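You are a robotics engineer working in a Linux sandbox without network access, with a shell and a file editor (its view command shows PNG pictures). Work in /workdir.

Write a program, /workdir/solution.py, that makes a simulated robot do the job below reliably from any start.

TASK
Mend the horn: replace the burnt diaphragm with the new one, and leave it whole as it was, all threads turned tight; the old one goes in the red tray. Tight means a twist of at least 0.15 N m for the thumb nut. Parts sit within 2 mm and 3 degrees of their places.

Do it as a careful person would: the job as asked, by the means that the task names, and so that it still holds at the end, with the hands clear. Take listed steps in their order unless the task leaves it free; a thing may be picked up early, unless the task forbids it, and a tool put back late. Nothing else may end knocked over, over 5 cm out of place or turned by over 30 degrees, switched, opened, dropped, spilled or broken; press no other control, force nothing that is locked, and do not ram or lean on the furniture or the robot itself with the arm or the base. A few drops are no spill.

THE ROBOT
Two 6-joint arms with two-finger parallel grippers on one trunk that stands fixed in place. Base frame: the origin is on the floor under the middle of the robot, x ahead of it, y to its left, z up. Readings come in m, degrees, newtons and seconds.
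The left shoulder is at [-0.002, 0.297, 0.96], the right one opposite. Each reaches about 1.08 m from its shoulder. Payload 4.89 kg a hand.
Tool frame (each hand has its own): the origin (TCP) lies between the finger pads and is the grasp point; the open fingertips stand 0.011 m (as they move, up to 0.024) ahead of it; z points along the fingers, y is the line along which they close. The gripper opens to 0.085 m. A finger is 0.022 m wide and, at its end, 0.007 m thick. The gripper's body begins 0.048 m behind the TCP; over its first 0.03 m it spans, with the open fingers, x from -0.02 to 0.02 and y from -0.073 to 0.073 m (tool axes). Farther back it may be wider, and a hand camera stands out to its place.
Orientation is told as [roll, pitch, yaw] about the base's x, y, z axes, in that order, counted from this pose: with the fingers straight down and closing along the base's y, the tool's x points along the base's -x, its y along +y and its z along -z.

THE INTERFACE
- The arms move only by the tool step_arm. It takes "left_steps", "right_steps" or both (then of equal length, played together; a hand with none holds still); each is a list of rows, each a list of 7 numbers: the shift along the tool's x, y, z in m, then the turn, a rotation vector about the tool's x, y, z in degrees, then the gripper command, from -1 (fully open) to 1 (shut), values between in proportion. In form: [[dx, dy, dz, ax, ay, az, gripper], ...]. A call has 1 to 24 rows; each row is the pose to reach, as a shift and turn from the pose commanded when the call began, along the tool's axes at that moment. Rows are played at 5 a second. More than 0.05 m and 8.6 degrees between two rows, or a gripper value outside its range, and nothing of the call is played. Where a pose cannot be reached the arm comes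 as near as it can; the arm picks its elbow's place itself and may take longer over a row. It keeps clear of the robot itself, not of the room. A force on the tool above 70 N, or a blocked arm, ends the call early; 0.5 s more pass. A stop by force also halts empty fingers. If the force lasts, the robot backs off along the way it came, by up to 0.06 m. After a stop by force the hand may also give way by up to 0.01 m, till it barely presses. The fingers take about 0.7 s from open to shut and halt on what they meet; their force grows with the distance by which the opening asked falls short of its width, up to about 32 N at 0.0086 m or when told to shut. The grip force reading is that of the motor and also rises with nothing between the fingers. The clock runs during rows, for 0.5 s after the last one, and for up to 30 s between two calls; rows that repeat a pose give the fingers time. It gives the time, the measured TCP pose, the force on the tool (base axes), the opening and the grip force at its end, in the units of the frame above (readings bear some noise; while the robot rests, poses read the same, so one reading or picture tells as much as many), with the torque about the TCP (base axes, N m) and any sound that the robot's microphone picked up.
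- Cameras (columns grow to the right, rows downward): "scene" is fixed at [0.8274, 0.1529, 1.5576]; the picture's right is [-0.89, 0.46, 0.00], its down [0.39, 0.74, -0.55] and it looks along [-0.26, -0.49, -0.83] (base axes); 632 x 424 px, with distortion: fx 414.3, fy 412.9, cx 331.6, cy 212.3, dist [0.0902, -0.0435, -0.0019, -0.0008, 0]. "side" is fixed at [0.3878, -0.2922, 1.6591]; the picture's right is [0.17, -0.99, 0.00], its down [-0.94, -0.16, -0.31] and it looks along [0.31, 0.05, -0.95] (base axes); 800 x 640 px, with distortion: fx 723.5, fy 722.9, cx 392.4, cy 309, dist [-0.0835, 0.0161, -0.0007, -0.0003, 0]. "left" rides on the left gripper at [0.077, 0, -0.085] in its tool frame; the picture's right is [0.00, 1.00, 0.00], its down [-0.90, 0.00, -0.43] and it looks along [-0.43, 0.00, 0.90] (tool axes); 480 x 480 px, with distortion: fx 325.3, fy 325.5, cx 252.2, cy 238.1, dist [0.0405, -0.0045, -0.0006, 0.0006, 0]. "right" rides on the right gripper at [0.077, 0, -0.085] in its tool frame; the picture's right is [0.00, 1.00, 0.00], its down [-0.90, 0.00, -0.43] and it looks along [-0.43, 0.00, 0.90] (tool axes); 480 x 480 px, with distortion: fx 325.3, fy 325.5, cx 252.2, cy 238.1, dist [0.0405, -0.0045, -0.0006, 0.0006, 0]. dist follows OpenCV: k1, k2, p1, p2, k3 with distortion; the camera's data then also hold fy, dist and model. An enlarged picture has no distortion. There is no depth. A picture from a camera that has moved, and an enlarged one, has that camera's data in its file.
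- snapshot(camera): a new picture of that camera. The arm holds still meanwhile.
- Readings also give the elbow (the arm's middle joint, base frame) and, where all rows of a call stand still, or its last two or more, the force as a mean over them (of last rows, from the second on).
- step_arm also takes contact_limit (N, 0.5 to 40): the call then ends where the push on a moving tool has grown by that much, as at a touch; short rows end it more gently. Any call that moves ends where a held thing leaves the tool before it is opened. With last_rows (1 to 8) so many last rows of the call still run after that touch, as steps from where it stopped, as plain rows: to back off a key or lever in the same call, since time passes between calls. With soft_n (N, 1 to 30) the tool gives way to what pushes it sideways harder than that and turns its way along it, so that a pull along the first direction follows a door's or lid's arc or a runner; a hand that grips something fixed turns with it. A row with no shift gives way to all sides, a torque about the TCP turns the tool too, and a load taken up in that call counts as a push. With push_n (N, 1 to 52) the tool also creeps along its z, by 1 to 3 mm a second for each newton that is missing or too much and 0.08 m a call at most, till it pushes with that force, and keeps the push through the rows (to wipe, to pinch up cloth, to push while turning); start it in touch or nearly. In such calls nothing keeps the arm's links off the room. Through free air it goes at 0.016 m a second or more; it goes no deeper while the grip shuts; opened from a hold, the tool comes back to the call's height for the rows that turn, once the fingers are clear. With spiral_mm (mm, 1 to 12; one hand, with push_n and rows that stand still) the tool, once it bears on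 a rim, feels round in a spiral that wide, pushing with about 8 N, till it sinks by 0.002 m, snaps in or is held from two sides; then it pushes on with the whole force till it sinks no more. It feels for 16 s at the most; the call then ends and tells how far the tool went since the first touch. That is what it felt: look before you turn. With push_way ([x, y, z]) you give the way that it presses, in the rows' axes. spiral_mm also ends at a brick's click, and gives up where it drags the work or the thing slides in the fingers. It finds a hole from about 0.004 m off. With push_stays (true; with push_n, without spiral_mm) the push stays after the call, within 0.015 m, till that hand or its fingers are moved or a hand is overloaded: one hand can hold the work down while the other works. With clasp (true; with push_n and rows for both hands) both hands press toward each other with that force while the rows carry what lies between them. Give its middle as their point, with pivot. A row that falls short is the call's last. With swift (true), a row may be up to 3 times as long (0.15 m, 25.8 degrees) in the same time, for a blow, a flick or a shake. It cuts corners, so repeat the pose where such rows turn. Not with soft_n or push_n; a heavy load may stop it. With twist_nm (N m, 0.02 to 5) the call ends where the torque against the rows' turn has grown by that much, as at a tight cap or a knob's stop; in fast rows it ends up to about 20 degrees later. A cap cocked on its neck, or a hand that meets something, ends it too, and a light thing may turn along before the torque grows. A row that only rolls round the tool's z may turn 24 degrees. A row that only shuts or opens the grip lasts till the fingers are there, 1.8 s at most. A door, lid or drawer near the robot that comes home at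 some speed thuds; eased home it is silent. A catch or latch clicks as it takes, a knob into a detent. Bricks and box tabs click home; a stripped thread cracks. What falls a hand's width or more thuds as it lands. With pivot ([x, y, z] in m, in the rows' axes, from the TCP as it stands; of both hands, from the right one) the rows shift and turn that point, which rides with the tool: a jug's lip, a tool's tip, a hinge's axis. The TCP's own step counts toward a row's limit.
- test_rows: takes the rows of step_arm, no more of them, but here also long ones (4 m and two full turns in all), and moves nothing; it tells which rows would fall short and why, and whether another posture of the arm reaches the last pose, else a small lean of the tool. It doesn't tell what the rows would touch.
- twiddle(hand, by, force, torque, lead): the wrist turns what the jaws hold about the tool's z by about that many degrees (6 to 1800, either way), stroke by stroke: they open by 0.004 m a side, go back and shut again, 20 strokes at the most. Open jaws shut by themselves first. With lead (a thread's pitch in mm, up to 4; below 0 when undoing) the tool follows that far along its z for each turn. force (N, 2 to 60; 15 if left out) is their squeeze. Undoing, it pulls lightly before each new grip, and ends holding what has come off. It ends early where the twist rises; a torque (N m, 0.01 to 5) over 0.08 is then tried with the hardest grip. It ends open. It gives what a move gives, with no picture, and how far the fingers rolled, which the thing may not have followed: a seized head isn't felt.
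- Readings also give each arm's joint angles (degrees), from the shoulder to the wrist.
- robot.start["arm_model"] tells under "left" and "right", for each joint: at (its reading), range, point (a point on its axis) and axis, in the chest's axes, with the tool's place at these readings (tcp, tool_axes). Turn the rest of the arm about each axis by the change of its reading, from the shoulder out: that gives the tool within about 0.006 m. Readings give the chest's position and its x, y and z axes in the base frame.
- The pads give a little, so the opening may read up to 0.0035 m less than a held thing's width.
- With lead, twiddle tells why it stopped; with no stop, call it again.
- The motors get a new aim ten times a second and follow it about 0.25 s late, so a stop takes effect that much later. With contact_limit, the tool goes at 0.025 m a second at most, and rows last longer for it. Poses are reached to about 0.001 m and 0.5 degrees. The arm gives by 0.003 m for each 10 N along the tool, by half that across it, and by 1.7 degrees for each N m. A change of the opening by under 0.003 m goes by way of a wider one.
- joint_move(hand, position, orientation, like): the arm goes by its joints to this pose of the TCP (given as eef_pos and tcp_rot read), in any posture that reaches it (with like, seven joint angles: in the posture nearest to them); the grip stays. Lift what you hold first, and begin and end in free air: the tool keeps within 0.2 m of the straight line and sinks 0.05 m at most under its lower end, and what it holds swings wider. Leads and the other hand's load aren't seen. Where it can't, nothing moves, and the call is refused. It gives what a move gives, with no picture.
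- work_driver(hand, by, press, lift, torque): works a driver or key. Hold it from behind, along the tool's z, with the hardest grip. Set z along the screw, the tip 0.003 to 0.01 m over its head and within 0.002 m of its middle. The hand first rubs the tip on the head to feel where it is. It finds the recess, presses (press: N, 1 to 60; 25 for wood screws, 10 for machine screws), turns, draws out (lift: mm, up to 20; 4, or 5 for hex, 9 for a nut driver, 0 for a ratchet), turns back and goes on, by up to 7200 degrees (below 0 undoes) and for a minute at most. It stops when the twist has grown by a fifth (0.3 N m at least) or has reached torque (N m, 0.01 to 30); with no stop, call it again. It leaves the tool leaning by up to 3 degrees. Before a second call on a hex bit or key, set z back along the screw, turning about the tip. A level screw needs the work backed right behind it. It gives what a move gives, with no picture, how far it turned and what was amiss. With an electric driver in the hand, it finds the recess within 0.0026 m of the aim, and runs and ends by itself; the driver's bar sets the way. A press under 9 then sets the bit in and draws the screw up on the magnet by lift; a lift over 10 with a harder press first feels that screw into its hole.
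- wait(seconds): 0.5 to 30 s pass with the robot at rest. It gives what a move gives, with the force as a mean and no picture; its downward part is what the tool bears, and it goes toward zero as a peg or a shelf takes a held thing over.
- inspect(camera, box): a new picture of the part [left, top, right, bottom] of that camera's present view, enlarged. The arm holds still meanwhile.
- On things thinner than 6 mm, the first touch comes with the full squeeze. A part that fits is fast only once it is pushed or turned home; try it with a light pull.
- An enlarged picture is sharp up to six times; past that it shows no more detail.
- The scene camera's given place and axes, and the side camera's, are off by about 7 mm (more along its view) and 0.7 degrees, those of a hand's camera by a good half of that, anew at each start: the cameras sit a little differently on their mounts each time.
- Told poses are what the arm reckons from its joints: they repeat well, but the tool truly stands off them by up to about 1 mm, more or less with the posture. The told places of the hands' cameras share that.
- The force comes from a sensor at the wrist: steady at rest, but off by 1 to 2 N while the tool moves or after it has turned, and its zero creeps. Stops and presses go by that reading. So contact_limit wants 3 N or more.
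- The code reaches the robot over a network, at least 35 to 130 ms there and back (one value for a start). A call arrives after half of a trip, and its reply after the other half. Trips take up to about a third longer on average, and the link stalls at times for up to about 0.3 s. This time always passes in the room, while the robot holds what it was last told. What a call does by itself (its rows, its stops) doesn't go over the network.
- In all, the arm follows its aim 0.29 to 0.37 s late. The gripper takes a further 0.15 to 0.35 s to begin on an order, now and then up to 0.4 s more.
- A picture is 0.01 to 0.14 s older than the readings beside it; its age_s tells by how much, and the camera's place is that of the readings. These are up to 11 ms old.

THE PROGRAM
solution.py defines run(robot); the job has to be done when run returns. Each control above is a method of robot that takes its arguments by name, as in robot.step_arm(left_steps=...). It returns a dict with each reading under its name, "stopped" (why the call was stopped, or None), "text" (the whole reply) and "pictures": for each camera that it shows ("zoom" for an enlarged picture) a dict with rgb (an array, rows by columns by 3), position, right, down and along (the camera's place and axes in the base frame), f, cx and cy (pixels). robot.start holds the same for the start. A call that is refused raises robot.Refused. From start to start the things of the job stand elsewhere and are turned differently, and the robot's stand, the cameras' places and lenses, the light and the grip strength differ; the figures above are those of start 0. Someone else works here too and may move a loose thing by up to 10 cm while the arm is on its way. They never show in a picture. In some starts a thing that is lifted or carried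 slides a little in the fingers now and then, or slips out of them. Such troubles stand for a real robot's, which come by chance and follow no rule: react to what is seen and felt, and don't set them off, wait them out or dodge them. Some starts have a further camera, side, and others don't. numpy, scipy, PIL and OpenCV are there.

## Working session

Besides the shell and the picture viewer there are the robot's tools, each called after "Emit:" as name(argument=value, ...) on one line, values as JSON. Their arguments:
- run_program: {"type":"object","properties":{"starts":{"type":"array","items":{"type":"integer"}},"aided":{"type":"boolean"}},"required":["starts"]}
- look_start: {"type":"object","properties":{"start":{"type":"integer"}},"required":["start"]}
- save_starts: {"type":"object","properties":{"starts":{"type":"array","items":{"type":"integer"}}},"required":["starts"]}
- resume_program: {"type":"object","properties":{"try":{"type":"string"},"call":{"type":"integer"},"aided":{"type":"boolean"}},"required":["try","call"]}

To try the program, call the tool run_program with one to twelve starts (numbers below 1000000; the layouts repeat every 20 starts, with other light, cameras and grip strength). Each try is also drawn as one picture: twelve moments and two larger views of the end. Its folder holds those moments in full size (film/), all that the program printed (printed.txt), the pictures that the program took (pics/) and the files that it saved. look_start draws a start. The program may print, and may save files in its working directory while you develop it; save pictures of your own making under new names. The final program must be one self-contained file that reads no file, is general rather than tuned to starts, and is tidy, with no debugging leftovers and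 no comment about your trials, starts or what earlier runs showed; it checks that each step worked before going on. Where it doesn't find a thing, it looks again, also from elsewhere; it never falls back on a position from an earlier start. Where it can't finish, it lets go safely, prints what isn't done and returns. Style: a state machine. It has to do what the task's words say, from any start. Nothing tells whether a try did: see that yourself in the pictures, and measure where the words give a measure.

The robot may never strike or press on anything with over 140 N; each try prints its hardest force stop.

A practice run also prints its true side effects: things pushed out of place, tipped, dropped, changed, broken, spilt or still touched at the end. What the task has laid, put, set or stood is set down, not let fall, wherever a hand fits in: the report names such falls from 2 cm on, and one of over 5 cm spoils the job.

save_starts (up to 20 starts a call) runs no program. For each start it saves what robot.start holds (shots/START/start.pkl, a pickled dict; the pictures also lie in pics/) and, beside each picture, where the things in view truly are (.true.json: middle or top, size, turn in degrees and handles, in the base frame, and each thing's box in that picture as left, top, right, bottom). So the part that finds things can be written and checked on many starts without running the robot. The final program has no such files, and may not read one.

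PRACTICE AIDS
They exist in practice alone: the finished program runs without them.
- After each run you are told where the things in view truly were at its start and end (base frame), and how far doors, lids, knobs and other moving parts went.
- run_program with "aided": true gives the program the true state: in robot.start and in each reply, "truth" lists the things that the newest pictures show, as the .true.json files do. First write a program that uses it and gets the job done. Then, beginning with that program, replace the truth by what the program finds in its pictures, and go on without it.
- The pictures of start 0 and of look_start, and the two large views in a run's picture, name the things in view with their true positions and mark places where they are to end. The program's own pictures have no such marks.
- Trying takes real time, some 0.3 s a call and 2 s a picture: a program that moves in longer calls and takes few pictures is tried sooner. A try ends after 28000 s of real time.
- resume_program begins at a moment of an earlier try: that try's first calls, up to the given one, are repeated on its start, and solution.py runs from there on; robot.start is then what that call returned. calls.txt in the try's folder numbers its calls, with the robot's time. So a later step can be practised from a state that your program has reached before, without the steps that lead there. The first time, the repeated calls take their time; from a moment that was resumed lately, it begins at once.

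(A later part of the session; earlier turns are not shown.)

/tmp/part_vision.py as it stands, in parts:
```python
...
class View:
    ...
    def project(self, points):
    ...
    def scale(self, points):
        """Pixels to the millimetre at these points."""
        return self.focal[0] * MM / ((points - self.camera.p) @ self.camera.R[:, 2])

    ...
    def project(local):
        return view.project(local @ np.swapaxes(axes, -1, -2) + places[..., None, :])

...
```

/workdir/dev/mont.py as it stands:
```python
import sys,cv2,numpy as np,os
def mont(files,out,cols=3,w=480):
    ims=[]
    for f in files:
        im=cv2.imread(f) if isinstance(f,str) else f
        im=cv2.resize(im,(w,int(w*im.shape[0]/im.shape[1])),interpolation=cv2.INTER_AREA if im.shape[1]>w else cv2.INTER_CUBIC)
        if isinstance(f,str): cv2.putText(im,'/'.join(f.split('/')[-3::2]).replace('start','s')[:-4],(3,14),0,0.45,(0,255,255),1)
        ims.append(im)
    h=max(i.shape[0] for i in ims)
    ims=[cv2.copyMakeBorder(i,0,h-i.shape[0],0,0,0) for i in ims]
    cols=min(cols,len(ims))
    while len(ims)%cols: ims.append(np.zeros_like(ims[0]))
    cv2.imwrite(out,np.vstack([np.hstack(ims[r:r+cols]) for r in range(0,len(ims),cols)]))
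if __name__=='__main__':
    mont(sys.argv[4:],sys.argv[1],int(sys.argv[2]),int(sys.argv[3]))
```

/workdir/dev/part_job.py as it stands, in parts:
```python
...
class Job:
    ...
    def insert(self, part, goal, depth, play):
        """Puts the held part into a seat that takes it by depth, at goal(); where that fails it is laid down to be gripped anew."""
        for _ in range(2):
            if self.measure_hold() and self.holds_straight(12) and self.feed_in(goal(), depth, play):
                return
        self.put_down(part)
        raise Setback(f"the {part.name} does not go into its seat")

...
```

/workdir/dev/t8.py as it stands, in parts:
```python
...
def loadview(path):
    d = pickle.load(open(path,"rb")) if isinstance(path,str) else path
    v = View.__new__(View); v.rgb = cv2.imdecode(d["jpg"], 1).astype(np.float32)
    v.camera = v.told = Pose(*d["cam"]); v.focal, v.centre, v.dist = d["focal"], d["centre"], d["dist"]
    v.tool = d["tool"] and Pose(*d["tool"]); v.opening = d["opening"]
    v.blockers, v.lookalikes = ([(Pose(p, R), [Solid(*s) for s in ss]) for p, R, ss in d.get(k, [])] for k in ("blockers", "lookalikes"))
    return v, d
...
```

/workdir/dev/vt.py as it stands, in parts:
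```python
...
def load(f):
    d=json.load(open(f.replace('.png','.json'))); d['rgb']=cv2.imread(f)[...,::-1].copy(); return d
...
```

```bash
cd /workdir; grep -h "LOCATE" runs/019_start*/log.txt | cut -c10-230; echo; sed -n '/== 3/,$p' runs/019_start35/log.txt | cut -c1-220 | head -20; tail -8 runs/019_start35/calls.txt | cut -c1-200
```

```text
 thumb nut 1 at [ 644. -314.  739.] 0.03 -> middle [ 647.1 -308.   728.9] tilt 80 dir -127 match 1.15 #3 TRUE [([0.676, -0.178, 0.803], 0, -73.0), ([0.647, -0.308, 0.73], 75, -80.0)]
 thumb nut 1 at [ 644. -314.  739.] 0.03 -> middle [ 646.9 -308.2  729.1] tilt 80 dir -127 match 1.23 #4 TRUE [([0.676, -0.178, 0.803], 0, -73.0), ([0.647, -0.308, 0.73], 75, -80.0)]
 back cover at [ 688. -218.  804.] 0.06 -> middle [ 687.7 -217.7  792.3] tilt 0 dir 0 match 2.17 #10 TRUE [([0.688, -0.218, 0.794], 0, -73.0)]
 back cover at [611. -53. 739.] 0.03 -> middle [610.  -50.  729.6] tilt 0 dir 0 match 2.22 #12 TRUE [([0.61, -0.05, 0.731], 0, -7.0)]
 burnt diaphragm at [ 790. -287.  739.] 0.03 -> middle [ 792.2 -281.2  729. ] tilt 4 dir 95 match 2.07 #14 TRUE [([0.793, -0.281, 0.729], 0, -48.0)]
 burnt diaphragm at [ 791. -285.  739.] 0.03 -> middle [ 792.5 -282.7  729.4] tilt 0 dir 0 match 2.14 #16 TRUE [([0.793, -0.282, 0.729], 0, -55.0)]
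 thumb nut 1 at [ 526. -386.  739.] 0.03 -> middle [ 523.8 -389.9  731.4] tilt 94 dir 78 match 1.12 #30 TRUE [([0.548, -0.162, 0.736], 0, 139.0), ([0.525, -0.39, 0.732], 90, 170.0)]
 thumb nut 1 at [ 819. -279.  804.] 0.06 -> middle [ 814.6 -264.3  820.4] tilt 2 dir 120 match 1.12 #3 TRUE [([0.816, -0.264, 0.821], 0, -126.0), ([0.806, -0.319, 0.803], 0, -109.0)]
 back cover at [ 819. -279.  804.] 0.06 -> middle [ 748.3 -349.5  779.2] tilt 31 dir 23 match 0.80 #22 TRUE [([0.749, -0.369, 0.736], 6, -170.0)]
 back cover at [ 748. -367.  739.] 0.03 -> middle [ 747.5 -369.5  734.4] tilt 6 dir -120 match 2.47 #23 TRUE [([0.749, -0.369, 0.736], 6, -170.0)]
 back cover at [ 748. -367.  739.] 0.03 -> middle [ 746.5 -369.   735.4] tilt 6 dir -138 match 2.46 #25 TRUE [([0.748, -0.369, 0.736], 6, -177.0)]
 thumb nut 2 at [ 819. -279.  804.] 0.06 -> middle [ 833.9 -235.8  801.3] tilt 6 dir -8 match 0.06 #36 TRUE [([0.834, -0.239, 0.803], 0, -6.0), ([0.713, -0.371, 0.73], 75, -108.0)]
 thumb nut 2 at [ 716. -368.  739.] 0.03 -> middle [ 710.9 -371.2  729.3] tilt 78 dir 26 match 1.16 #37 TRUE [([0.834, -0.239, 0.803], 0, -6.0), ([0.713, -0.371, 0.73], 75, -108.0)]
 thumb nut 2 at [ 719. -369.  739.] 0.03 -> middle [ 710.9 -370.7  730.6] tilt 77 dir 28 match 1.13 #38 TRUE [([0.834, -0.239, 0.803], 0, -6.0), ([0.713, -0.371, 0.73], 75, -108.0)]
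 thumb nut 2 at [ 719. -369.  739.] 0.03 -> middle [ 711.5 -370.7  729.6] tilt 73 dir 27 match 1.15 #39 TRUE [([0.834, -0.239, 0.803], 0, -6.0), ([0.713, -0.371, 0.73], 75, -108.0)]
 thumb nut 2 at [ 753. -371.  739.] 0.03 -> middle [ 749.3 -375.6  729.3] tilt 79 dir 52 match 1.18 #40 TRUE [([0.834, -0.239, 0.803], 0, -6.0), ([0.751, -0.375, 0.73], 75, -32.0)]
 thumb nut 2 at [ 667. -285.  739.] 0.03 -> middle [ 659.7 -280.5  730.6] tilt 91 dir -28 match 1.18 #41 TRUE [([0.834, -0.239, 0.803], 0, -6.0), ([0.662, -0.28, 0.732], 90, -119.0)]
 thumb nut 2 at [ 704. -166.  739.] 0.03 -> middle [ 702.  -167.4  736.8] tilt 0 dir 0 match 1.19 #43 TRUE [([0.834, -0.239, 0.803], 0, -6.0), ([0.703, -0.167, 0.736], 0, -78.0)]
 thumb nut 2 at [697. 200. 740.] 0.03 -> middle [696.1 198.9 736.3] tilt 0 dir 0 match 1.28 #6 TRUE [([0.695, 0.199, 0.736], 0, 108.0), ([0.482, 0.392, 0.736], 0, 178.0)]
 back cover at [587. 500. 740.] 0.03 -> middle [587.5 500.1 729.5] tilt 1 dir 97 match 2.41 #8 TRUE [([0.587, 0.5, 0.731], 0, -157.0)]
 burnt diaphragm at [718. 281. 740.] 0.03 -> middle [720.6 279.8 729.9] tilt 0 dir -174 match 1.73 #10 TRUE [([0.72, 0.28, 0.729], 0, -123.0)]
 new diaphragm at [868. 370. 740.] 0.03 -> middle [869.4 370.4 729.9] tilt 0 dir 0 match 2.47 #16 TRUE [([0.868, 0.371, 0.729], 0, -53.0)]
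 new diaphragm at [627. 324. 805.] 0.06 -> middle [626.5 322.  776.1] tilt 164 dir 180 match 0.00 #21 TRUE [([0.727, 0.364, 0.729], 180, -98.0)]
 new diaphragm at [729. 363. 740.] 0.03 -> middle [727.9 363.4 734. ] tilt 0 dir 66 match 2.10 #22 TRUE [([0.727, 0.364, 0.729], 180, -98.0)]
 new diaphragm at [627. 324. 805.] 0.06 -> middle [627.5 323.  785.1] tilt 178 dir 170 match 2.56 #25 TRUE [([0.627, 0.323, 0.787], 180, -16.0)]
 new diaphragm at [627. 324. 805.] 0.06 -> middle [627.3 323.  786.1] tilt 178 dir 170 match 2.56 #26 TRUE [([0.627, 0.323, 0.787], 180, -16.0)]
 new diaphragm at [627. 324. 805.] 0.06 -> middle [627.3 323.  785.6] tilt 178 dir 170 match 2.57 #27 TRUE [([0.627, 0.323, 0.787], 180, -16.0)]
 thumb nut 1 at [ 703. -240.  740.] 0.03 -> middle [ 699.7 -240.9  736.3] tilt 2 dir 60 match 1.38 #3 TRUE [([0.71, -0.088, 0.803], 0, -77.0), ([0.7, -0.24, 0.736], 0, -157.0)]
 back cover at [663.  43. 740.] 0.03 -> middle [663.3  43.6 731.5] tilt 0 dir 0 match 2.58 #8 TRUE [([0.664, 0.044, 0.731], 0, -152.0)]
 back cover at [663.  42. 740.] 0.03 -> middle [664.1  44.4 729.2] tilt 1 dir -97 match 2.44 #18 TRUE [([0.664, 0.045, 0.731], 0, -152.0)]
 thumb nut 1 at [ 720. -130.  805.] 0.06 -> middle [660.1 -89.7 820.7] tilt 163 dir 23 match -0.30 #24 TRUE [([0.56, -0.125, 0.736], 0, 135.0), ([0.705, -0.284, 0.732], 90, -155.0)]
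 thumb nut 1 at [ 703. -281.  740.] 0.03 -> middle [ 705.5 -285.1  731.3] tilt 93 dir 115 match 1.35 #25 TRUE [([0.56, -0.125, 0.736], 0, 135.0), ([0.705, -0.284, 0.732], 90, -155.0)]
 thumb nut 1 at [594. -26. 740.] 0.03 -> middle [592.3 -27.  736.3] tilt 0 dir 0 match 1.38 #28 TRUE [([0.56, -0.125, 0.736], 0, 135.0), ([0.592, -0.027, 0.736], 0, -20.0)]
 thumb nut 1 at [519. 394. 805.] 0.06 -> middle [560.5 388.2 808.9] tilt 0 dir 0 match 1.23 #3 TRUE [([0.477, 0.399, 0.803], 0, -8.0), ([0.56, 0.387, 0.809], 0, -3.0)]
 thumb nut 1 at [519. 394. 805.] 0.06 -> middle [560.5 387.7 808.9] tilt 0 dir 0 match 1.24 #5 TRUE [([0.477, 0.399, 0.803], 0, -8.0), ([0.56, 0.387, 0.809], 0, -3.0)]
 back cover at [502. 554. 740.] 0.03 -> middle [502.5 555.6 730.7] tilt 0 dir 0 match 2.58 #14 TRUE [([0.502, 0.555, 0.731], 0, 38.0)]
 thumb nut 1 at [519. 394. 805.] 0.06 -> middle [561.  387.8 808.9] tilt 3 dir 150 match 1.21 #28 TRUE [([0.503, 0.225, 0.736], 0, 176.0), ([0.56, 0.387, 0.809], 0, 119.0)]
 thumb nut 1 at [519. 394. 805.] 0.06 -> middle [559.9 387.8 809.9] tilt 2 dir 60 match 1.24 #30 TRUE [([0.503, 0.225, 0.736], 0, 176.0), ([0.56, 0.387, 0.809], 0, 118.0)]
 thumb nut 2 at [704. -94. 739.] 0.03 -> middle [702.4 -93.6 734.8] tilt 2 dir 60 match 1.36 #6 TRUE [([0.702, -0.092, 0.736], 0, -97.0), ([0.595, -0.032, 0.736], 0, -168.0)]
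 back cover at [ 598. -376.  739.] 0.03 -> middle [ 598.1 -375.4  729. ] tilt 1 dir 97 match 2.47 #19 TRUE [([0.598, -0.374, 0.731], 0, -8.0)]
 thumb nut 2 at [ 662. -261.  804.] 0.06 -> middle [ 660.2 -219.1  808.9] tilt 0 dir 0 match 1.17 #6 TRUE [([0.661, -0.218, 0.809], 0, -30.0), ([0.507, -0.257, 0.736], 0, 171.0)]
 thumb nut 2 at [ 662. -261.  804.] 0.06 -> middle [ 659.7 -219.1  808.9] tilt 0 dir 0 match 1.22 #8 TRUE [([0.661, -0.218, 0.809], 0, -31.0), ([0.507, -0.257, 0.736], 0, 171.0)]
 thumb nut 2 at [ 662. -261.  804.] 0.06 -> middle [ 659.7 -219.1  808.9] tilt 0 dir 0 match 1.20 #10 TRUE [([0.66, -0.218, 0.809], 0, -31.0), ([0.507, -0.257, 0.736], 0, 171.0)]
 thumb nut 2 at [ 662. -261.  804.] 0.06 -> middle [ 659.7 -219.1  808.9] tilt 0 dir 0 match 1.19 #12 TRUE [([0.66, -0.218, 0.809], 0, -32.0), ([0.507, -0.257, 0.736], 0, 171.0)]
 burnt diaphragm at [ 665. -369.  739.] 0.03 -> middle [ 663.  -358.7  727.8] tilt 174 dir 92 match 2.25 #20 TRUE [([0.664, -0.357, 0.73], 174, 137.0)]
 burnt diaphragm at [ 836. -426.  739.] 0.03 -> middle [ 837.4 -423.7  728.8] tilt 0 dir -66 match 2.69 #21 TRUE [([0.839, -0.422, 0.729], 0, 97.0)]
 burnt diaphragm at [ 793. -433.  739.] 0.03 -> middle [ 787.2 -435.   728.8] tilt 2 dir 66 match 2.77 #23 TRUE [([0.789, -0.433, 0.729], 0, 68.0)]
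 burnt diaphragm at [ 672. -327.  739.] 0.03 -> middle [ 674.3 -317.7  717.9] tilt 89 dir 92 match 0.57 #25 TRUE [([0.922, -0.329, 0.732], 180, 149.0)]
 burnt diaphragm at [ 717. -293.  739.] 0.03 -> middle [ 682.3 -318.2  707. ] tilt 78 dir -73 match 0.50 #26 TRUE [([0.922, -0.329, 0.732], 180, 149.0)]
 burnt diaphragm at [ 610. -143.  739.] 0.03 -> middle [ 606.6 -135.6  728.8] tilt 2 dir 60 match 0.64 #27 TRUE []
 burnt diaphragm at [ 656. -324.  739.] 0.03 -> middle [ 657.5 -320.5  744.4] tilt 82 dir -88 match 0.49 #28 TRUE []
 burnt diaphragm at [ 618. -223.  739.] 0.03 -> middle [ 613.1 -258.3  764.2] tilt 93 dir -177 match 0.38 #29 TRUE []
 burnt diaphragm at [ 611. -302.  739.] 0.03 -> middle [ 645.6 -307.7  730.3] tilt 79 dir 55 match 0.25 #30 TRUE []
 burnt diaphragm at [ 692. -318.  739.] 0.03 -> middle [ 673.  -318.2  718.5] tilt 89 dir 90 match 0.59 #31 TRUE [([0.922, -0.329, 0.732], 180, 149.0)]
 burnt diaphragm at [675. 408. 739.] 0.03 -> middle [696.5 387.8 753.7] tilt 124 dir -83 match 1.10 #32 TRUE [([0.922, -0.329, 0.732], 180, 149.0)]
 burnt diaphragm at [674. 404. 739.] 0.03 -> middle [694.1 385.7 756.3] tilt 124 dir -83 match 1.09 #33 TRUE [([0.922, -0.329, 0.732], 180, 149.0)]
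 thumb nut 1 at [850. 171. 805.] 0.06 -> middle [843.7 164.6 820.3] tilt 2 dir 148 match 1.27 #3 TRUE [([0.809, 0.175, 0.803], 0, -4.0), ([0.844, 0.165, 0.821], 0, -23.0)]
 thumb nut 1 at [784.  71. 740.] 0.03 -> middle [777.3  68.8 729.4] tilt 75 dir 28 match 1.31 #5 TRUE [([0.809, 0.175, 0.803], 0, -4.0), ([0.778, 0.069, 0.73], 75, 114.0)]
 burnt diaphragm at [805. 136. 740.] 0.03 -> middle [835.9 125.7 764.9] tilt 91 dir -107 match 0.18 #13 TRUE [([0.929, -0.037, 0.73], 180, -166.0)]
 burnt diaphragm at [936. -36. 740.] 0.03 -> middle [928.8 -37.4 728.7] tilt 180 dir 0 match 1.69 #14 TRUE [([0.929, -0.037, 0.73], 180, -166.0)]
 burnt diaphragm at [879. 121. 740.] 0.03 -> middle [861.6 118.4 736.9] tilt 90 dir -106 match 0.16 #15 TRUE [([0.401, -1.585, 0.023], 90, -137.0)]
 burnt diaphragm at [815. 129. 740.] 0.03 -> middle [849.5 121.8 740.1] tilt 91 dir -105 match 0.25 #16 TRUE [([0.401, -1.585, 0.023], 90, -137.0)]
 burnt diaphragm at [844. 234. 740.] 0.03 -> middle [856.2 218.8 758.7] tilt 89 dir 84 match 0.40 #17 TRUE [([0.401, -1.585, 0.023], 90, -137.0)]
 burnt diaphragm at [791. 192. 740.] 0.03 -> middle [818.8 204.  755.3] tilt 94 dir 138 match 0.33 #18 TRUE [([0.401, -1.585, 0.023], 90, -137.0)]
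 burnt diaphragm at [817. -86. 740.] 0.03 -> middle [ 787.1 -121.1  722.5] tilt 51 dir 103 match 1.37 #19 TRUE [([0.401, -1.585, 0.023], 90, -137.0)]
 back cover at [ 760. -156.  803.] 0.06 -> middle [ 759.7 -156.4  791.4] tilt 0 dir 0 match 2.37 #10 TRUE [([0.76, -0.156, 0.794], 0, -139.0)]
 thumb nut 2 at [ 657. -252.  738.] 0.03 -> middle [ 655.  -251.   735.7] tilt 2 dir 60 match 1.32 #34 TRUE [([0.792, -0.128, 0.803], 0, -163.0), ([0.656, -0.25, 0.736], 0, 142.0)]

== 3 undo the first nut t=36.8 calls=21
   nut on stud (547.2 -326.6 788.8|-0.0 -0.0 y-115.6) 0.98 off seat [ 0.56 -0.19  1.44] #2
== 4 set the first nut aside t=115.5 calls=43
   SOUND 44 heard: thud
   CHAOS drop of thumb nut 1 at (534.1 -400.1 894.0|0.0 0.0 y37.1)
While trying to set the first nut aside: stopped in row 2 (right hand): the held thing left the tool; the commanded pose is now the measured one
   REPLY stopped in row 2 (right hand): the held thing left the tool; the commanded pose is now the measured one (547.4 -326.3 880.8|0.1 -0.0 y153.6) 0.00 calls 45 
== 4 set the first nut aside t=117.8 calls=45
While trying to set the first nut aside: the thumb nut 1 has left the fingers
   REPLY None (528.9 -435.0 900.2|-0.2 0.1 y-17.3) 0.04 calls 46 
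== 4 set the first nut aside t=123.5 calls=46
While trying to set the first nut aside: the thumb nut 1 has left the fingers
   REPLY None (528.5 -433.9 900.3|-0.2 0.1 y-17.2) 0.04 calls 47 
== 4 set the first nut aside t=124.8 calls=47
While trying to set the first nut aside: the thumb nut 1 has left the fingers
   REPLY None (528.5 -434.0 900.3|-0.2 0.1 y-17.2) 0.04 calls 48 
== 4 set the first nut aside t=126.2 calls=48
While trying to set the first nut aside: the thumb nut 1 has left the fingers
   REPLY None (528.5 -434.0 900.3|-0.2 0.1 y-17.2) 0.04 calls 49 
== 4 set the first nut aside t=127.6 calls=49
44 116.9 s step_arm
45 117.8 s step_arm
46 123.5 s step_arm
47 124.8 s step_arm
48 126.2 s step_arm
49 127.6 s step_arm
50 128.9 s step_arm
51 130.2 s step_arm
```

```bash
cd /workdir; python3 - <<'EOF'
import sys; sys.path.insert(0,'dev')
from t8 import *
rows=[]
for f in ["019_start22/loc_016","019_start22/loc_022","019_start22/loc_025","019_start27/loc_020","019_start29/loc_014", "019_start27/loc_021"]:
    d=pickle.load(open(f"runs/{f}.pkl","rb"))
    row=[]
    for v in d["views"]:
        v,_=loadview(v)
        c=v.project(np.array(d["truth"][0][0])); h=34*float(v.scale(np.array(d["truth"][0][0]))); k=300/(2*h)
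        M=np.array([[k,0,-k*(c[0]-h)],[0,k,-k*(c[1]-h)]]); row.append(cv2.warpAffine(v.rgb[...,::-1].astype(np.uint8),M,(300,300),flags=cv2.INTER_CUBIC))
    rows.append(np.hstack(row))
cv2.imwrite("pics/m.png", np.vstack([np.hstack(rows[i:i+2]) for i in range(0,6,2)]))
EOF
```

```text
(no output)
```

View /workdir/pics/m.png

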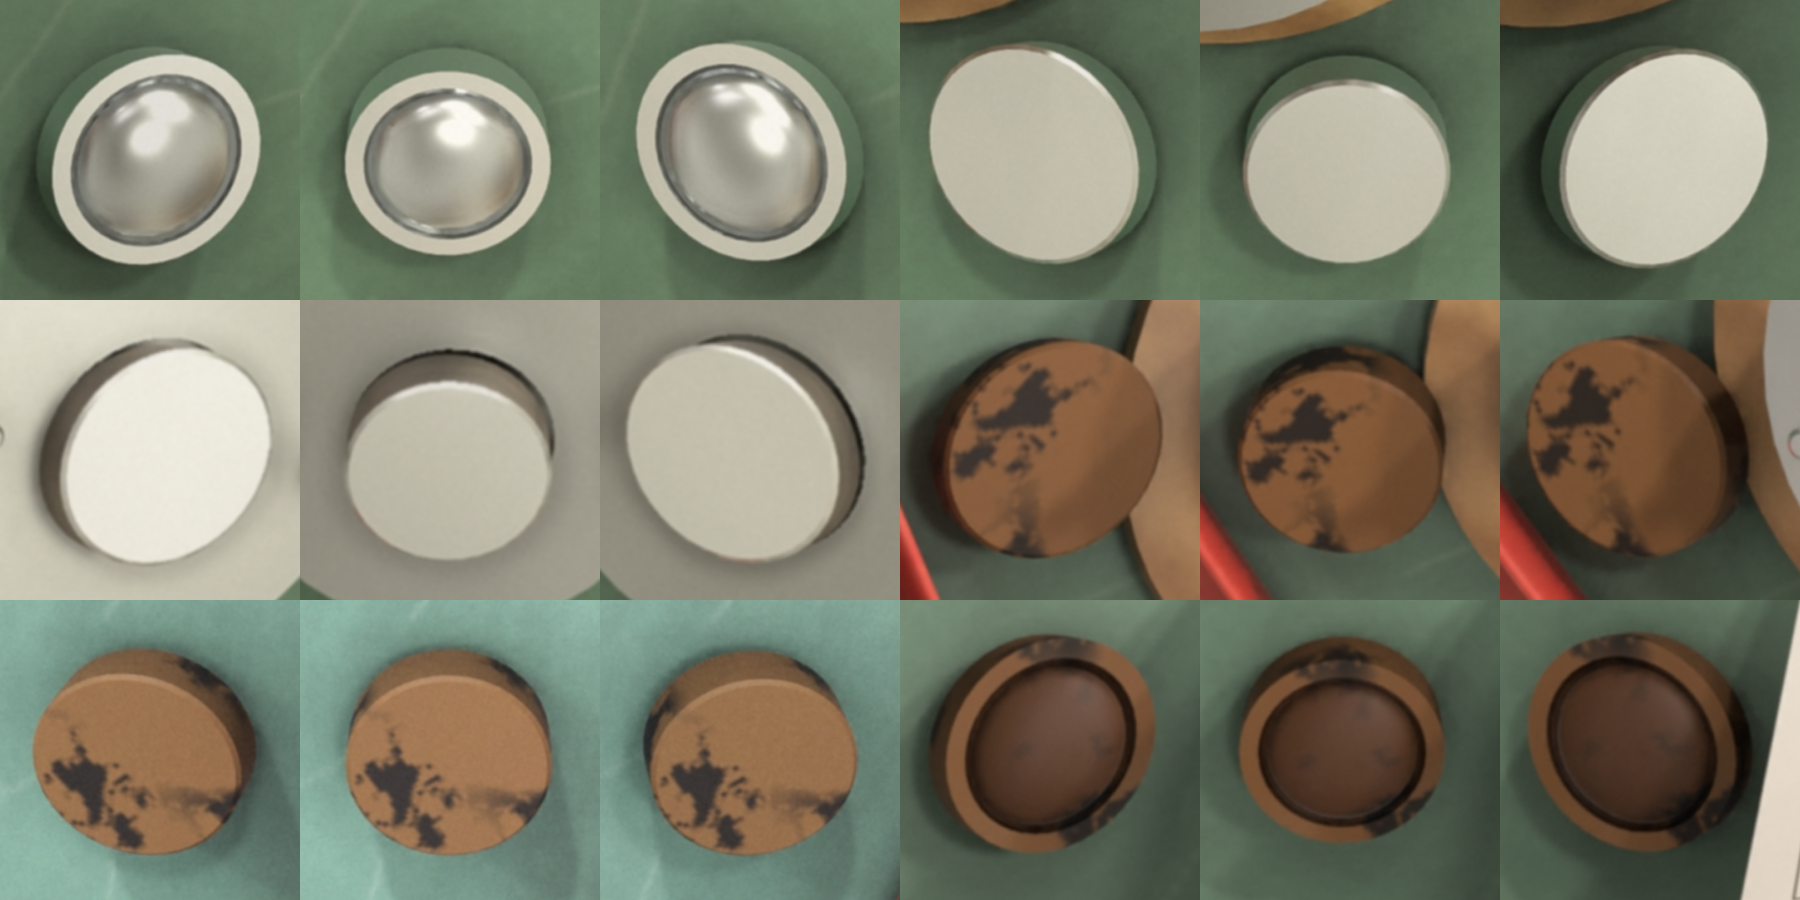

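```bash
cd /workdir; sed -n '/== 15/,/== 16/p' runs/019_start21/log.txt | cut -c1-200 | grep -v "^       #"; echo; echo START 34;  sed -n '/== 5/,/== 6/p' runs/019_start34/log.txt | cut -c1-200; echo START 29; sed -n '/== 10/,$p' runs/019_start29/log.txt | cut -c1-180 | head -60
```

```text
== 15 start the second nut t=627.3 calls=310
   grip thumb nut 2 (667.7 -314.8 719.5|0.0 0.0 y-131.5) cost 0.29 (667.7 -314.8 763.0|0.0 0.0 y0.8) in hand (0.0 -0.0 43.5|0.0 0.0 y132.3) 23.40 
   measure thumb nut 2 (667.4 -314.8 719.5|0.0 0.0 y-131.5) 1.00 #35
   grip thumb nut 2 (667.4 -314.8 719.5|0.0 0.0 y-131.5) cost 0.58 (667.4 -314.8 763.0|0.0 0.0 y-7.9) in hand (0.0 -0.0 43.5|0.0 0.0 y123.6) 23.40 
   CHAOS drop of thumb nut 2 at (785.3 -317.9 877.0|-0.0 0.0 y132.6)
While trying to start the second nut: CHAOS
   REPLY None (805.1 -318.4 876.9|0.0 -0.2 y156.0) 0.00 calls 322 
== 15 start the second nut t=653.6 calls=322
   LOST thumb nut 2 at (805.1 -318.4 876.9|0.0 -0.2 y156.0) 0.00 
   LOCATE thumb nut 2 at [ 819. -279.  804.] 0.06 -> middle [ 833.9 -235.8  801.3] tilt 6 dir -8 match 0.06 #36 TRUE [([0.834, -0.239, 0.803], 0, -6.0), ([0.713, -0.371, 0.73], 75, -108.0)]
   LOCATE thumb nut 2 at [ 716. -368.  739.] 0.03 -> middle [ 710.9 -371.2  729.3] tilt 78 dir 26 match 1.16 #37 TRUE [([0.834, -0.239, 0.803], 0, -6.0), ([0.713, -0.371, 0.73], 75, -108.0)]
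   grip thumb nut 2 (696.8 -378.0 726.0|-34.2 70.1 y26.0) cost 141.53 (723.0 -365.3 749.9|-14.5 29.7 y26.0) in hand (11.4 0.0 35.9|-0.0 45.0 y0.0) 23.40 
While trying to start the second nut: the fingers met something beside the thumb nut 2
   REPLY None (745.7 -354.5 787.9|-14.4 29.7 y26.2) 0.04 calls 344 
== 15 start the second nut t=700.1 calls=344
   LOCATE thumb nut 2 at [ 719. -369.  739.] 0.03 -> middle [ 710.9 -370.7  730.6] tilt 77 dir 28 match 1.13 #38 TRUE [([0.834, -0.239, 0.803], 0, -6.0), ([0.713, -0.371, 0.73], 75, -108.0)]
   grip thumb nut 2 (697.1 -378.0 727.0|-35.9 68.2 y27.8) cost 197.67 (727.7 -361.9 747.7|-14.9 28.3 y27.8) in hand (18.4 0.0 35.9|-0.0 45.0 y0.0) 23.40 
While trying to start the second nut: the fingers met something beside the thumb nut 2
   REPLY None (748.4 -351.2 785.5|-14.9 28.3 y27.8) 0.04 calls 359 
== 15 start the second nut t=730.9 calls=359
   LOCATE thumb nut 2 at [ 719. -369.  739.] 0.03 -> middle [ 711.5 -370.7  729.6] tilt 73 dir 27 match 1.15 #39 TRUE [([0.834, -0.239, 0.803], 0, -6.0), ([0.713, -0.371, 0.73], 75, -108.0)]
   grip thumb nut 2 (697.8 -377.6 724.9|-32.9 65.3 y26.8) cost 185.81 (726.9 -368.4 753.3|5.5 18.2 y-147.2) in hand (-22.5 0.0 35.0|-0.0 -60.0 y-165.0) 23.40 
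   CHAOS drop of thumb nut 2 at (726.9 -368.4 879.5|5.5 18.2 y-147.2)
   SOUND 376 heard: thud
While trying to start the second nut: CHAOS
   REPLY None (726.6 -368.4 879.5|5.5 18.4 y-147.1) 0.00 calls 377 
== 15 start the second nut t=769.5 calls=377
   LOST thumb nut 2 at (726.6 -368.4 879.5|5.5 18.4 y-147.1) 0.00 
   LOCATE thumb nut 2 at [ 753. -371.  739.] 0.03 -> middle [ 749.3 -375.6  729.3] tilt 79 dir 52 match 1.18 #40 TRUE [([0.834, -0.239, 0.803], 0, -6.0), ([0.751, -0.375, 0.73], 75, -32.0)]
   grip thumb nut 2 (739.6 -388.0 726.2|-61.9 48.5 y51.9) cost 207.99 (756.1 -367.0 748.8|-2.9 2.2 y51.9) in hand (25.1 0.0 24.3|0.0 75.0 y-0.0) 23.40 
   lay thumb nut 2 cost 161.93 (671.7 -285.6 748.2|7.2 13.2 y-28.6) -> (644.9 -271.0 731.3|-43.2 -79.0 y-28.6) 
   touch -0.50 xy off [ 0.3 -0.1] [-0.4, 0.3, 0.8] 
   LOCATE thumb nut 2 at [ 667. -285.  739.] 0.03 -> middle [ 659.7 -280.5  730.6] tilt 91 dir -28 match 1.18 #41 TRUE [([0.834, -0.239, 0.803], 0, -6.0), ([0.662, -0.28, 0.732], 90, -119.0)]
   grip thumb nut 2 (645.6 -272.9 730.9|-42.1 -78.4 y-28.3) cost 184.92 (675.7 -295.1 750.0|32.4 35.3 y-22.1) in hand (11.4 0.0 40.4|0.0 45.0 y15.0) 23.40 
   lay thumb nut 2 cost 27.00 (682.7 -170.5 756.1|8.5 -44.2 y10.9) -> (702.9 -166.6 719.5|0.0 0.0 y-4.1) 
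   touch -0.60 xy off [ 0.2 -0.4] [0.3, 0.7, 0.4] 
   measure thumb nut 2 (695.3 -168.0 719.5|0.0 0.0 y-4.1) 0.34 #42
   LOCATE thumb nut 2 at [ 704. -166.  739.] 0.03 -> middle [ 702.  -167.4  736.8] tilt 0 dir 0 match 1.19 #43 TRUE [([0.834, -0.239, 0.803], 0, -6.0), ([0.703, -0.167, 0.736], 0, -78.0)]
   grip thumb nut 2 (702.0 -167.4 719.5|0.0 0.0 y0.0) cost 0.41 (702.0 -167.4 763.0|0.0 0.0 y15.0) in hand (0.0 0.0 43.5|0.0 0.0 y15.0) 23.40 
   measure thumb nut 2 (702.6 -166.8 719.5|0.0 0.0 y-0.0) 1.00 #44
   grip thumb nut 2 (702.6 -166.8 719.5|0.0 0.0 y-0.0) cost 0.25 (702.6 -166.8 763.0|0.0 0.0 y13.4) in hand (0.0 -0.0 43.5|0.0 0.0 y13.4) 23.40 
   horn (819.0 -278.5 719.6|-0.0 0.0 y70.6) 0.73 0.86 #45
   stud [-0.06 -0.   -0.  ] 0.83 
   hold thumb nut 2 expected (0.0 -0.0 43.5|0.0 0.0 y13.4) tight (-1.4 -0.1 43.4|0.0 0.0 y13.4) 0.98 free (-1.1 -0.2 43.0|0.1 0.1 y13.4) 0.98 
   touch 5.90 xy off [0.5 0.1] [-0.4, -0.2, -0.6] 
   push on -0.40 
== 16 tighten the second nut t=926.3 calls=459

START 34
== 5 undo the second nut t=136.7 calls=56
   nut on stud (730.1 -183.0 790.0|-0.0 0.0 y41.0) 0.78 off seat [2.06 1.03 4.55] #5
While trying to undo the second nut: the thumb nut 2 does not come off
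   REPLY None (730.1 -183.0 838.1|0.0 0.4 y-148.8) 0.02 calls 79 
== 5 undo the second nut t=202.2 calls=79
   LOST None at (730.1 -183.0 838.1|0.0 0.4 y-148.8) 24.10 
   nut on stud (728.5 -184.3 790.4|-0.0 0.0 y41.0) 0.96 off seat [ 0.48 -0.22  4.99] #6
== 6 set the second nut aside t=226.7 calls=90
START 29
== 10 put the burnt diaphragm in the tray t=319.4 calls=140
   tray None 
   CHAOS drop of burnt diaphragm at (852.8 103.1 1011.5|0.0 0.0 y-14.6)
   SOUND 144 heard: thud
While trying to put the burnt diaphragm in the tray: CHAOS
   REPLY None (845.0 106.4 1039.4|-0.1 0.0 y-14.6) 0.00 calls 145 
== 10 put the burnt diaphragm in the tray t=326.9 calls=145
   LOST burnt diaphragm at (845.0 106.4 1039.4|-0.1 0.0 y-14.6) 0.00 
   LOCATE burnt diaphragm at [805. 136. 740.] 0.03 -> middle [835.9 125.7 764.9] tilt 91 dir -107 match 0.18 #13 TRUE [([0.929, -0.037, 0.73], 180, -166.0)]
   LOCATE burnt diaphragm at [936. -36. 740.] 0.03 -> middle [928.8 -37.4 728.7] tilt 180 dir 0 match 1.69 #14 TRUE [([0.929, -0.037, 0.73], 180, -166.0)]
   grip burnt diaphragm (928.8 -37.3 738.2|0.0 0.0 y60.4) cost 241.54 (921.0 -35.3 746.2|-11.6 -43.5 y-15.0) in hand (-0.1 0.0 11.4|0.0 45.0 y-75.4) 46.00 
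   tray None 
   tray None 
   tray None 
   tray None 
While trying to put the burnt diaphragm in the tray: the red tray was not found
   REPLY None (886.9 95.2 899.1|0.2 0.4 y-14.3) 0.05 calls 189 
== 10 put the burnt diaphragm in the tray t=389.1 calls=189
   tray None 
   tray None 
   tray None 
   tray None 
While trying to put the burnt diaphragm in the tray: the red tray was not found
   REPLY None (892.3 95.0 899.4|0.1 -0.1 y-13.9) 0.05 calls 209 
== 10 put the burnt diaphragm in the tray t=411.9 calls=209
   tray None 
   tray None 
   tray None 
   tray None 
While trying to put the burnt diaphragm in the tray: the red tray was not found
   REPLY None (892.0 95.5 899.1|-0.2 -0.0 y-14.2) 0.05 calls 229 
== 10 put the burnt diaphragm in the tray t=434.7 calls=229
   tray None 
   tray None 
   SOUND 240 heard: thud, thud
While trying to put the burnt diaphragm in the tray: stopped in row 8 (left hand): the held thing left the tool; the commanded pose is now the measured one
   REPLY stopped in row 8 (left hand): the held thing left the tool; the commanded pose is now the measured one (772.9 -13.8 1040.8|0.2 -0.1 y-22.4) 0.00 calls 240 
== 10 put the burnt diaphragm in the tray t=449.4 calls=240
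   LOST burnt diaphragm at (772.9 -13.8 1040.8|0.2 -0.1 y-22.4) 0.00 
   LOCATE burnt diaphragm at [879. 121. 740.] 0.03 -> middle [861.6 118.4 736.9] tilt 90 dir -106 match 0.16 #15 TRUE [([0.401, -1.585, 0.023], 90, -137.0)]
   LOCATE burnt diaphragm at [815. 129. 740.] 0.03 -> middle [849.5 121.8 740.1] tilt 91 dir -105 match 0.25 #16 TRUE [([0.401, -1.585, 0.023], 90, -137.0)]
   LOCATE burnt diaphragm at [844. 234. 740.] 0.03 -> middle [856.2 218.8 758.7] tilt 89 dir 84 match 0.40 #17 TRUE [([0.401, -1.585, 0.023], 90, -137.0)]
   LOCATE burnt diaphragm at [791. 192. 740.] 0.03 -> middle [818.8 204.  755.3] tilt 94 dir 138 match 0.33 #18 TRUE [([0.401, -1.585, 0.023], 90, -137.0)]
   LOCATE burnt diaphragm at [817. -86. 740.] 0.03 -> middle [ 787.1 -121.1  722.5] tilt 51 dir 103 match 1.37 #19 TRUE [([0.401, -1.585, 0.023], 90, -137.0)]
   grip burnt diaphragm (788.8 -128.3 716.5|-49.8 -11.9 y103.4) cost 172.18 (785.5 -114.3 742.6|1.3 0.3 y-76.6) in hand (-14.9 -0.0 25.7|0.0 -52.5 y180.0) 46.00 
   opening 0.00 
While trying to put the burnt diaphragm in the tray: the fingers missed the burnt diaphragm
   REPLY None (785.8 -115.1 787.5|1.3 0.2 y-76.7) 0.06 calls 286 
Not done: put the burnt diaphragm in the tray; seat the new diaphragm; seat the cover; start the first nut; tighten the first nut; start the second nut; tighten the second nut; che
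```

```bash
cd /workdir; sed -n '/== 13/,$p' runs/019_start23/log.txt | cut -c1-200 | grep -v "^       #" | head -32; echo; echo START 27;  sed -n '/== 10/,$p' runs/019_start27/log.txt | cut -c1-200 | grep -v "LOCATE\|== 10\|REPLY\|While"| head -50
```

```text
== 13 start the first nut t=414.9 calls=198
   grip thumb nut 1 (699.4 -241.4 720.2|0.0 0.0 y0.0) cost 0.46 (699.4 -241.4 763.8|0.0 0.0 y0.0) in hand (0.0 0.0 43.5|0.0 0.0 y0.0) 23.40 
   measure thumb nut 1 (700.3 -240.6 720.3|0.0 0.0 y-0.0) 0.98 #23
   grip thumb nut 1 (700.3 -240.6 720.3|0.0 0.0 y-0.0) cost 0.29 (700.3 -240.6 763.8|0.0 0.0 y1.7) in hand (0.0 -0.0 43.5|0.0 0.0 y1.7) 23.40 
   CHAOS drop of thumb nut 1 at (725.5 -180.4 877.8|0.0 0.0 y144.4)
While trying to start the first nut: CHAOS
   REPLY None (729.0 -170.6 877.6|-0.0 -0.2 y168.4) 0.00 calls 210 
== 13 start the first nut t=438.6 calls=210
   LOST thumb nut 1 at (729.0 -170.6 877.6|-0.0 -0.2 y168.4) 0.00 
   LOCATE thumb nut 1 at [ 720. -130.  805.] 0.06 -> middle [660.1 -89.7 820.7] tilt 163 dir 23 match -0.30 #24 TRUE [([0.56, -0.125, 0.736], 0, 135.0), ([0.705, -0.284, 0.732], 90, -155.0)]
   LOCATE thumb nut 1 at [ 703. -281.  740.] 0.03 -> middle [ 705.5 -285.1  731.3] tilt 93 dir 115 match 1.35 #25 TRUE [([0.56, -0.125, 0.736], 0, 135.0), ([0.705, -0.284, 0.732], 90, -155.0)]
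   grip thumb nut 1 (712.2 -299.6 732.2|79.0 36.5 y114.8) cost 189.53 (692.4 -270.3 751.4|-31.6 -28.9 y-70.0) in hand (-13.6 0.0 37.8|-0.0 -52.5 y165.0) 23.40 
   lay thumb nut 1 cost 38.82 (587.7 -4.0 754.1|-51.6 -9.6 y100.5) -> (591.7 -25.4 720.2|0.0 0.0 y-64.5) 
   touch 0.10 xy off [0.5 0.7] [-0.3, -0.2, 0.0] 
   measure thumb nut 1 (592.2 -25.1 720.2|0.0 0.0 y-64.3) 1.00 #26
   grip thumb nut 1 (592.2 -25.1 720.2|0.0 0.0 y-64.3) cost 0.58 (592.2 -25.1 763.7|0.0 0.0 y19.8) in hand (-0.0 -0.0 43.5|0.0 0.0 y84.0) 23.40 
   measure thumb nut 1 (592.7 -26.1 720.2|0.0 0.0 y-64.3) 1.00 #27
   grip thumb nut 1 (592.7 -26.1 720.2|0.0 0.0 y-64.3) cost 0.06 (592.7 -26.1 763.8|0.0 0.0 y24.8) in hand (0.0 -0.0 43.5|0.0 0.0 y89.1) 23.40 
   CHAOS drop of thumb nut 1 at (592.7 -26.1 810.6|0.0 0.0 y24.8)
While trying to start the first nut: CHAOS
   REPLY None (592.4 -26.5 879.5|0.1 0.0 y24.8) 0.00 calls 255 
== 13 start the first nut t=530.3 calls=255
   LOST thumb nut 1 at (592.4 -26.5 879.5|0.1 0.0 y24.8) 0.00 
   LOCATE thumb nut 1 at [594. -26. 740.] 0.03 -> middle [592.3 -27.  736.3] tilt 0 dir 0 match 1.38 #28 TRUE [([0.56, -0.125, 0.736], 0, 135.0), ([0.592, -0.027, 0.736], 0, -20.0)]
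   grip thumb nut 1 (592.3 -27.0 720.2|0.0 0.0 y0.0) cost 0.46 (592.3 -27.0 763.8|0.0 0.0 y30.0) in hand (0.0 0.0 43.5|0.0 0.0 y30.0) 23.40 
   measure thumb nut 1 (592.9 -26.7 720.3|0.0 0.0 y-0.0) 1.00 #29
   grip thumb nut 1 (592.9 -26.7 720.3|0.0 0.0 y-0.0) cost 0.61 (592.9 -26.7 763.8|0.0 0.0 y31.5) in hand (0.0 -0.0 43.5|0.0 0.0 y31.5) 23.40 
   CHAOS drop of thumb nut 1 at (714.5 -154.4 877.7|-0.0 -0.0 y153.0)
While trying to start the first nut: stopped in row 1 (right hand): the held thing left the tool; the commanded pose is now the measured one
   REPLY stopped in row 1 (right hand): the held thing left the tool; the commanded pose is now the measured one (592.4 -26.5 880.7|-0.1 -0.1 y31.6) 0.00 calls 276 
== 13 start the first nut t=565.2 calls=276
   horn (719.9 -129.3 720.4|-0.0 -0.0 y-76.8) 0.93 0.93 #30

START 27
   CHAOS drop of burnt diaphragm at (697.4 -368.0 890.6|0.0 0.0 y31.6)
   SOUND 188 heard: thud
   LOST burnt diaphragm at (711.4 -408.1 895.1|0.0 -0.3 y9.2) 0.00 
   grip burnt diaphragm (663.1 -359.6 737.3|5.7 0.2 y91.9) cost 342.96 (664.8 -363.2 746.4|31.1 16.3 y-57.4) in hand (-2.0 0.0 9.8|-0.0 -30.0 y-150.0) 46.00 
   tray (699.7 -446.9 719.2|0.0 0.0 y-67.3) 
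   lay burnt diaphragm cost 253.54 (682.2 -447.3 754.5|0.9 -45.0 y1.1) -> (690.5 -447.1 749.0|1.5 -75.0 y151.1) 
   CHAOS drop of burnt diaphragm at (687.5 -447.4 881.7|0.8 -39.4 y-0.7)
   SOUND 210 heard: thud
   LOST burnt diaphragm at (681.8 -447.5 879.2|0.7 -44.9 y0.9) 0.00 
   grip burnt diaphragm (837.3 -423.6 719.2|0.0 0.0 y0.0) cost 114.50 (834.0 -427.0 747.0|10.6 -10.6 y45.0) in hand (2.6 0.0 28.1|0.0 15.0 y45.0) 46.00 
   LEVEL 0.33 0.01 
   measure burnt diaphragm (838.2 -423.1 719.0|-0.0 0.0 y0.0) 0.98 #22
   grip burnt diaphragm (838.2 -423.1 719.0|-0.0 0.0 y0.0) cost 115.32 (835.3 -426.9 746.8|12.0 -9.0 y53.2) in hand (2.6 0.0 28.1|0.0 15.0 y53.2) 46.00 
   CHAOS drop of burnt diaphragm at (777.2 -441.7 890.2|5.5 -4.1 y16.7)
   SOUND 233 heard: thud
   LOST burnt diaphragm at (748.5 -448.4 895.9|2.0 -1.6 y-1.9) 0.00 
   grip burnt diaphragm (787.1 -435.3 719.2|0.0 0.0 y0.0) cost 107.14 (784.8 -436.0 747.5|1.9 -7.2 y15.0) in hand (1.3 0.0 28.4|0.0 7.5 y15.0) 46.00 
   LEVEL 0.33 0.01 
   measure burnt diaphragm (788.1 -434.1 719.0|0.0 0.0 y0.0) 1.00 #24
   grip burnt diaphragm (788.1 -434.1 719.0|0.0 0.0 y0.0) cost 108.24 (786.0 -435.1 747.3|3.3 -6.7 y26.1) in hand (1.3 0.0 28.4|-0.0 7.5 y26.1) 46.00 
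   CHAOS drop of burnt diaphragm at (766.9 -441.5 885.9|2.2 -4.5 y12.8)
   SOUND 258 heard: thud
   LOST burnt diaphragm at (738.6 -451.0 895.8|0.6 -1.4 y-7.2) 0.00 
Not done: put the burnt diaphragm in the tray; seat the new diaphragm; seat the cover; start the first nut; tighten the first nut; start the second nut; tighten the second nut; check the tray; look th
```

```bash
cd /workdir; ls runs/019_start29/pics | head -60 | tr '\n' ' '; grep -n "survey" -A1 runs/019_start29/log.txt; sed -n 138,160p runs/019_start29/calls.txt | tr '\n' ';'
```

```text
000_left.json 000_left.png 000_right.json 000_right.png 000_scene.json 000_scene.png 000_side.json 000_side.png 006_left.json 006_left.png 009_zoom.json 009_zoom.png 011_zoom.json 011_zoom.png 014_zoom.json 014_zoom.png 016_zoom.json 016_zoom.png 019_zoom.json 019_zoom.png 021_left.json 021_left.png 024_left.json 024_left.png 026_left.json 026_left.png 030_zoom.json 030_zoom.png 066_zoom.json 066_zoom.png 069_zoom.json 069_zoom.png 071_zoom.json 071_zoom.png 072_left.json 072_left.png 075_zoom.json 075_zoom.png 089_left.json 089_left.png 092_zoom.json 092_zoom.png 094_zoom.json 094_zoom.png 096_zoom.json 096_zoom.png 097_left.json 097_left.png 101_zoom.json 101_zoom.png 129_left.json 129_left.png 133_zoom.json 133_zoom.png 140_zoom.json 140_zoom.png 145_zoom.json 145_zoom.png 152_left.json 152_left.png 4:== 2 survey the bench t=24.7 calls=15
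5:   survey (770.6 373.7 719.6|0.0 0.0 y0.0) (987.6 46.4 719.6|0.0 0.0 y-38.5) [0.95, 0.52] 
6-== 3 undo the first nut t=33.4 calls=21
138 313.8 s step_arm;139 316.1 s step_arm;140 319.4 s step_arm;141 320.7 s step_arm;142 322.2 s step_arm;143 322.3 s snapshot;144 324.6 s step_arm;145 326.9 s step_arm;146 328.8 s step_arm;147 330.5 s step_arm;148 331.8 s step_arm;149 331.8 s snapshot;150 334.3 s step_arm;151 334.3 s inspect;152 336.5 s step_arm;153 336.5 s inspect;154 338.9 s step_arm;155 338.9 s inspect;156 344.9 s step_arm;157 345.0 s inspect;158 346.9 s step_arm;159 347.0 s inspect;160 348.6 s step_arm;
```

```bash
cd /workdir; ls runs/019_start29/pics/*left.png | tr '\n' ' ' | sed 's#runs/019_start29/pics/##g'; f=$(ls runs/019_start29/pics/*left.png | awk -F/ '{n=substr($4,1,3)+0; if (n>=150 && n<240) print}' | head -7); python3 dev/mont.py pics/m.png 4 440 $f runs/019_start34/ov_005.jpg
```

```text
000_left.png 006_left.png 021_left.png 024_left.png 026_left.png 072_left.png 089_left.png 097_left.png 129_left.png 152_left.png 175_left.png 182_left.png 196_left.png 206_left.png 208_left.png 210_left.png 212_left.png 214_left.png 216_left.png 219_left.png 223_left.png 225_left.png 227_left.png 229_left.png 231_left.png 233_left.png 235_left.png 237_left.png 240_left.png 244_left.png 246_left.png 248_left.png 250_left.png 252_left.png 254_left.png 256_left.png 258_left.png 261_left.png 265_left.png 267_left.png 269_left.png 271_left.png 273_left.png 275_left.png 277_left.png 283_left.png 297_left.png 312_left.png 320_left.png 
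```

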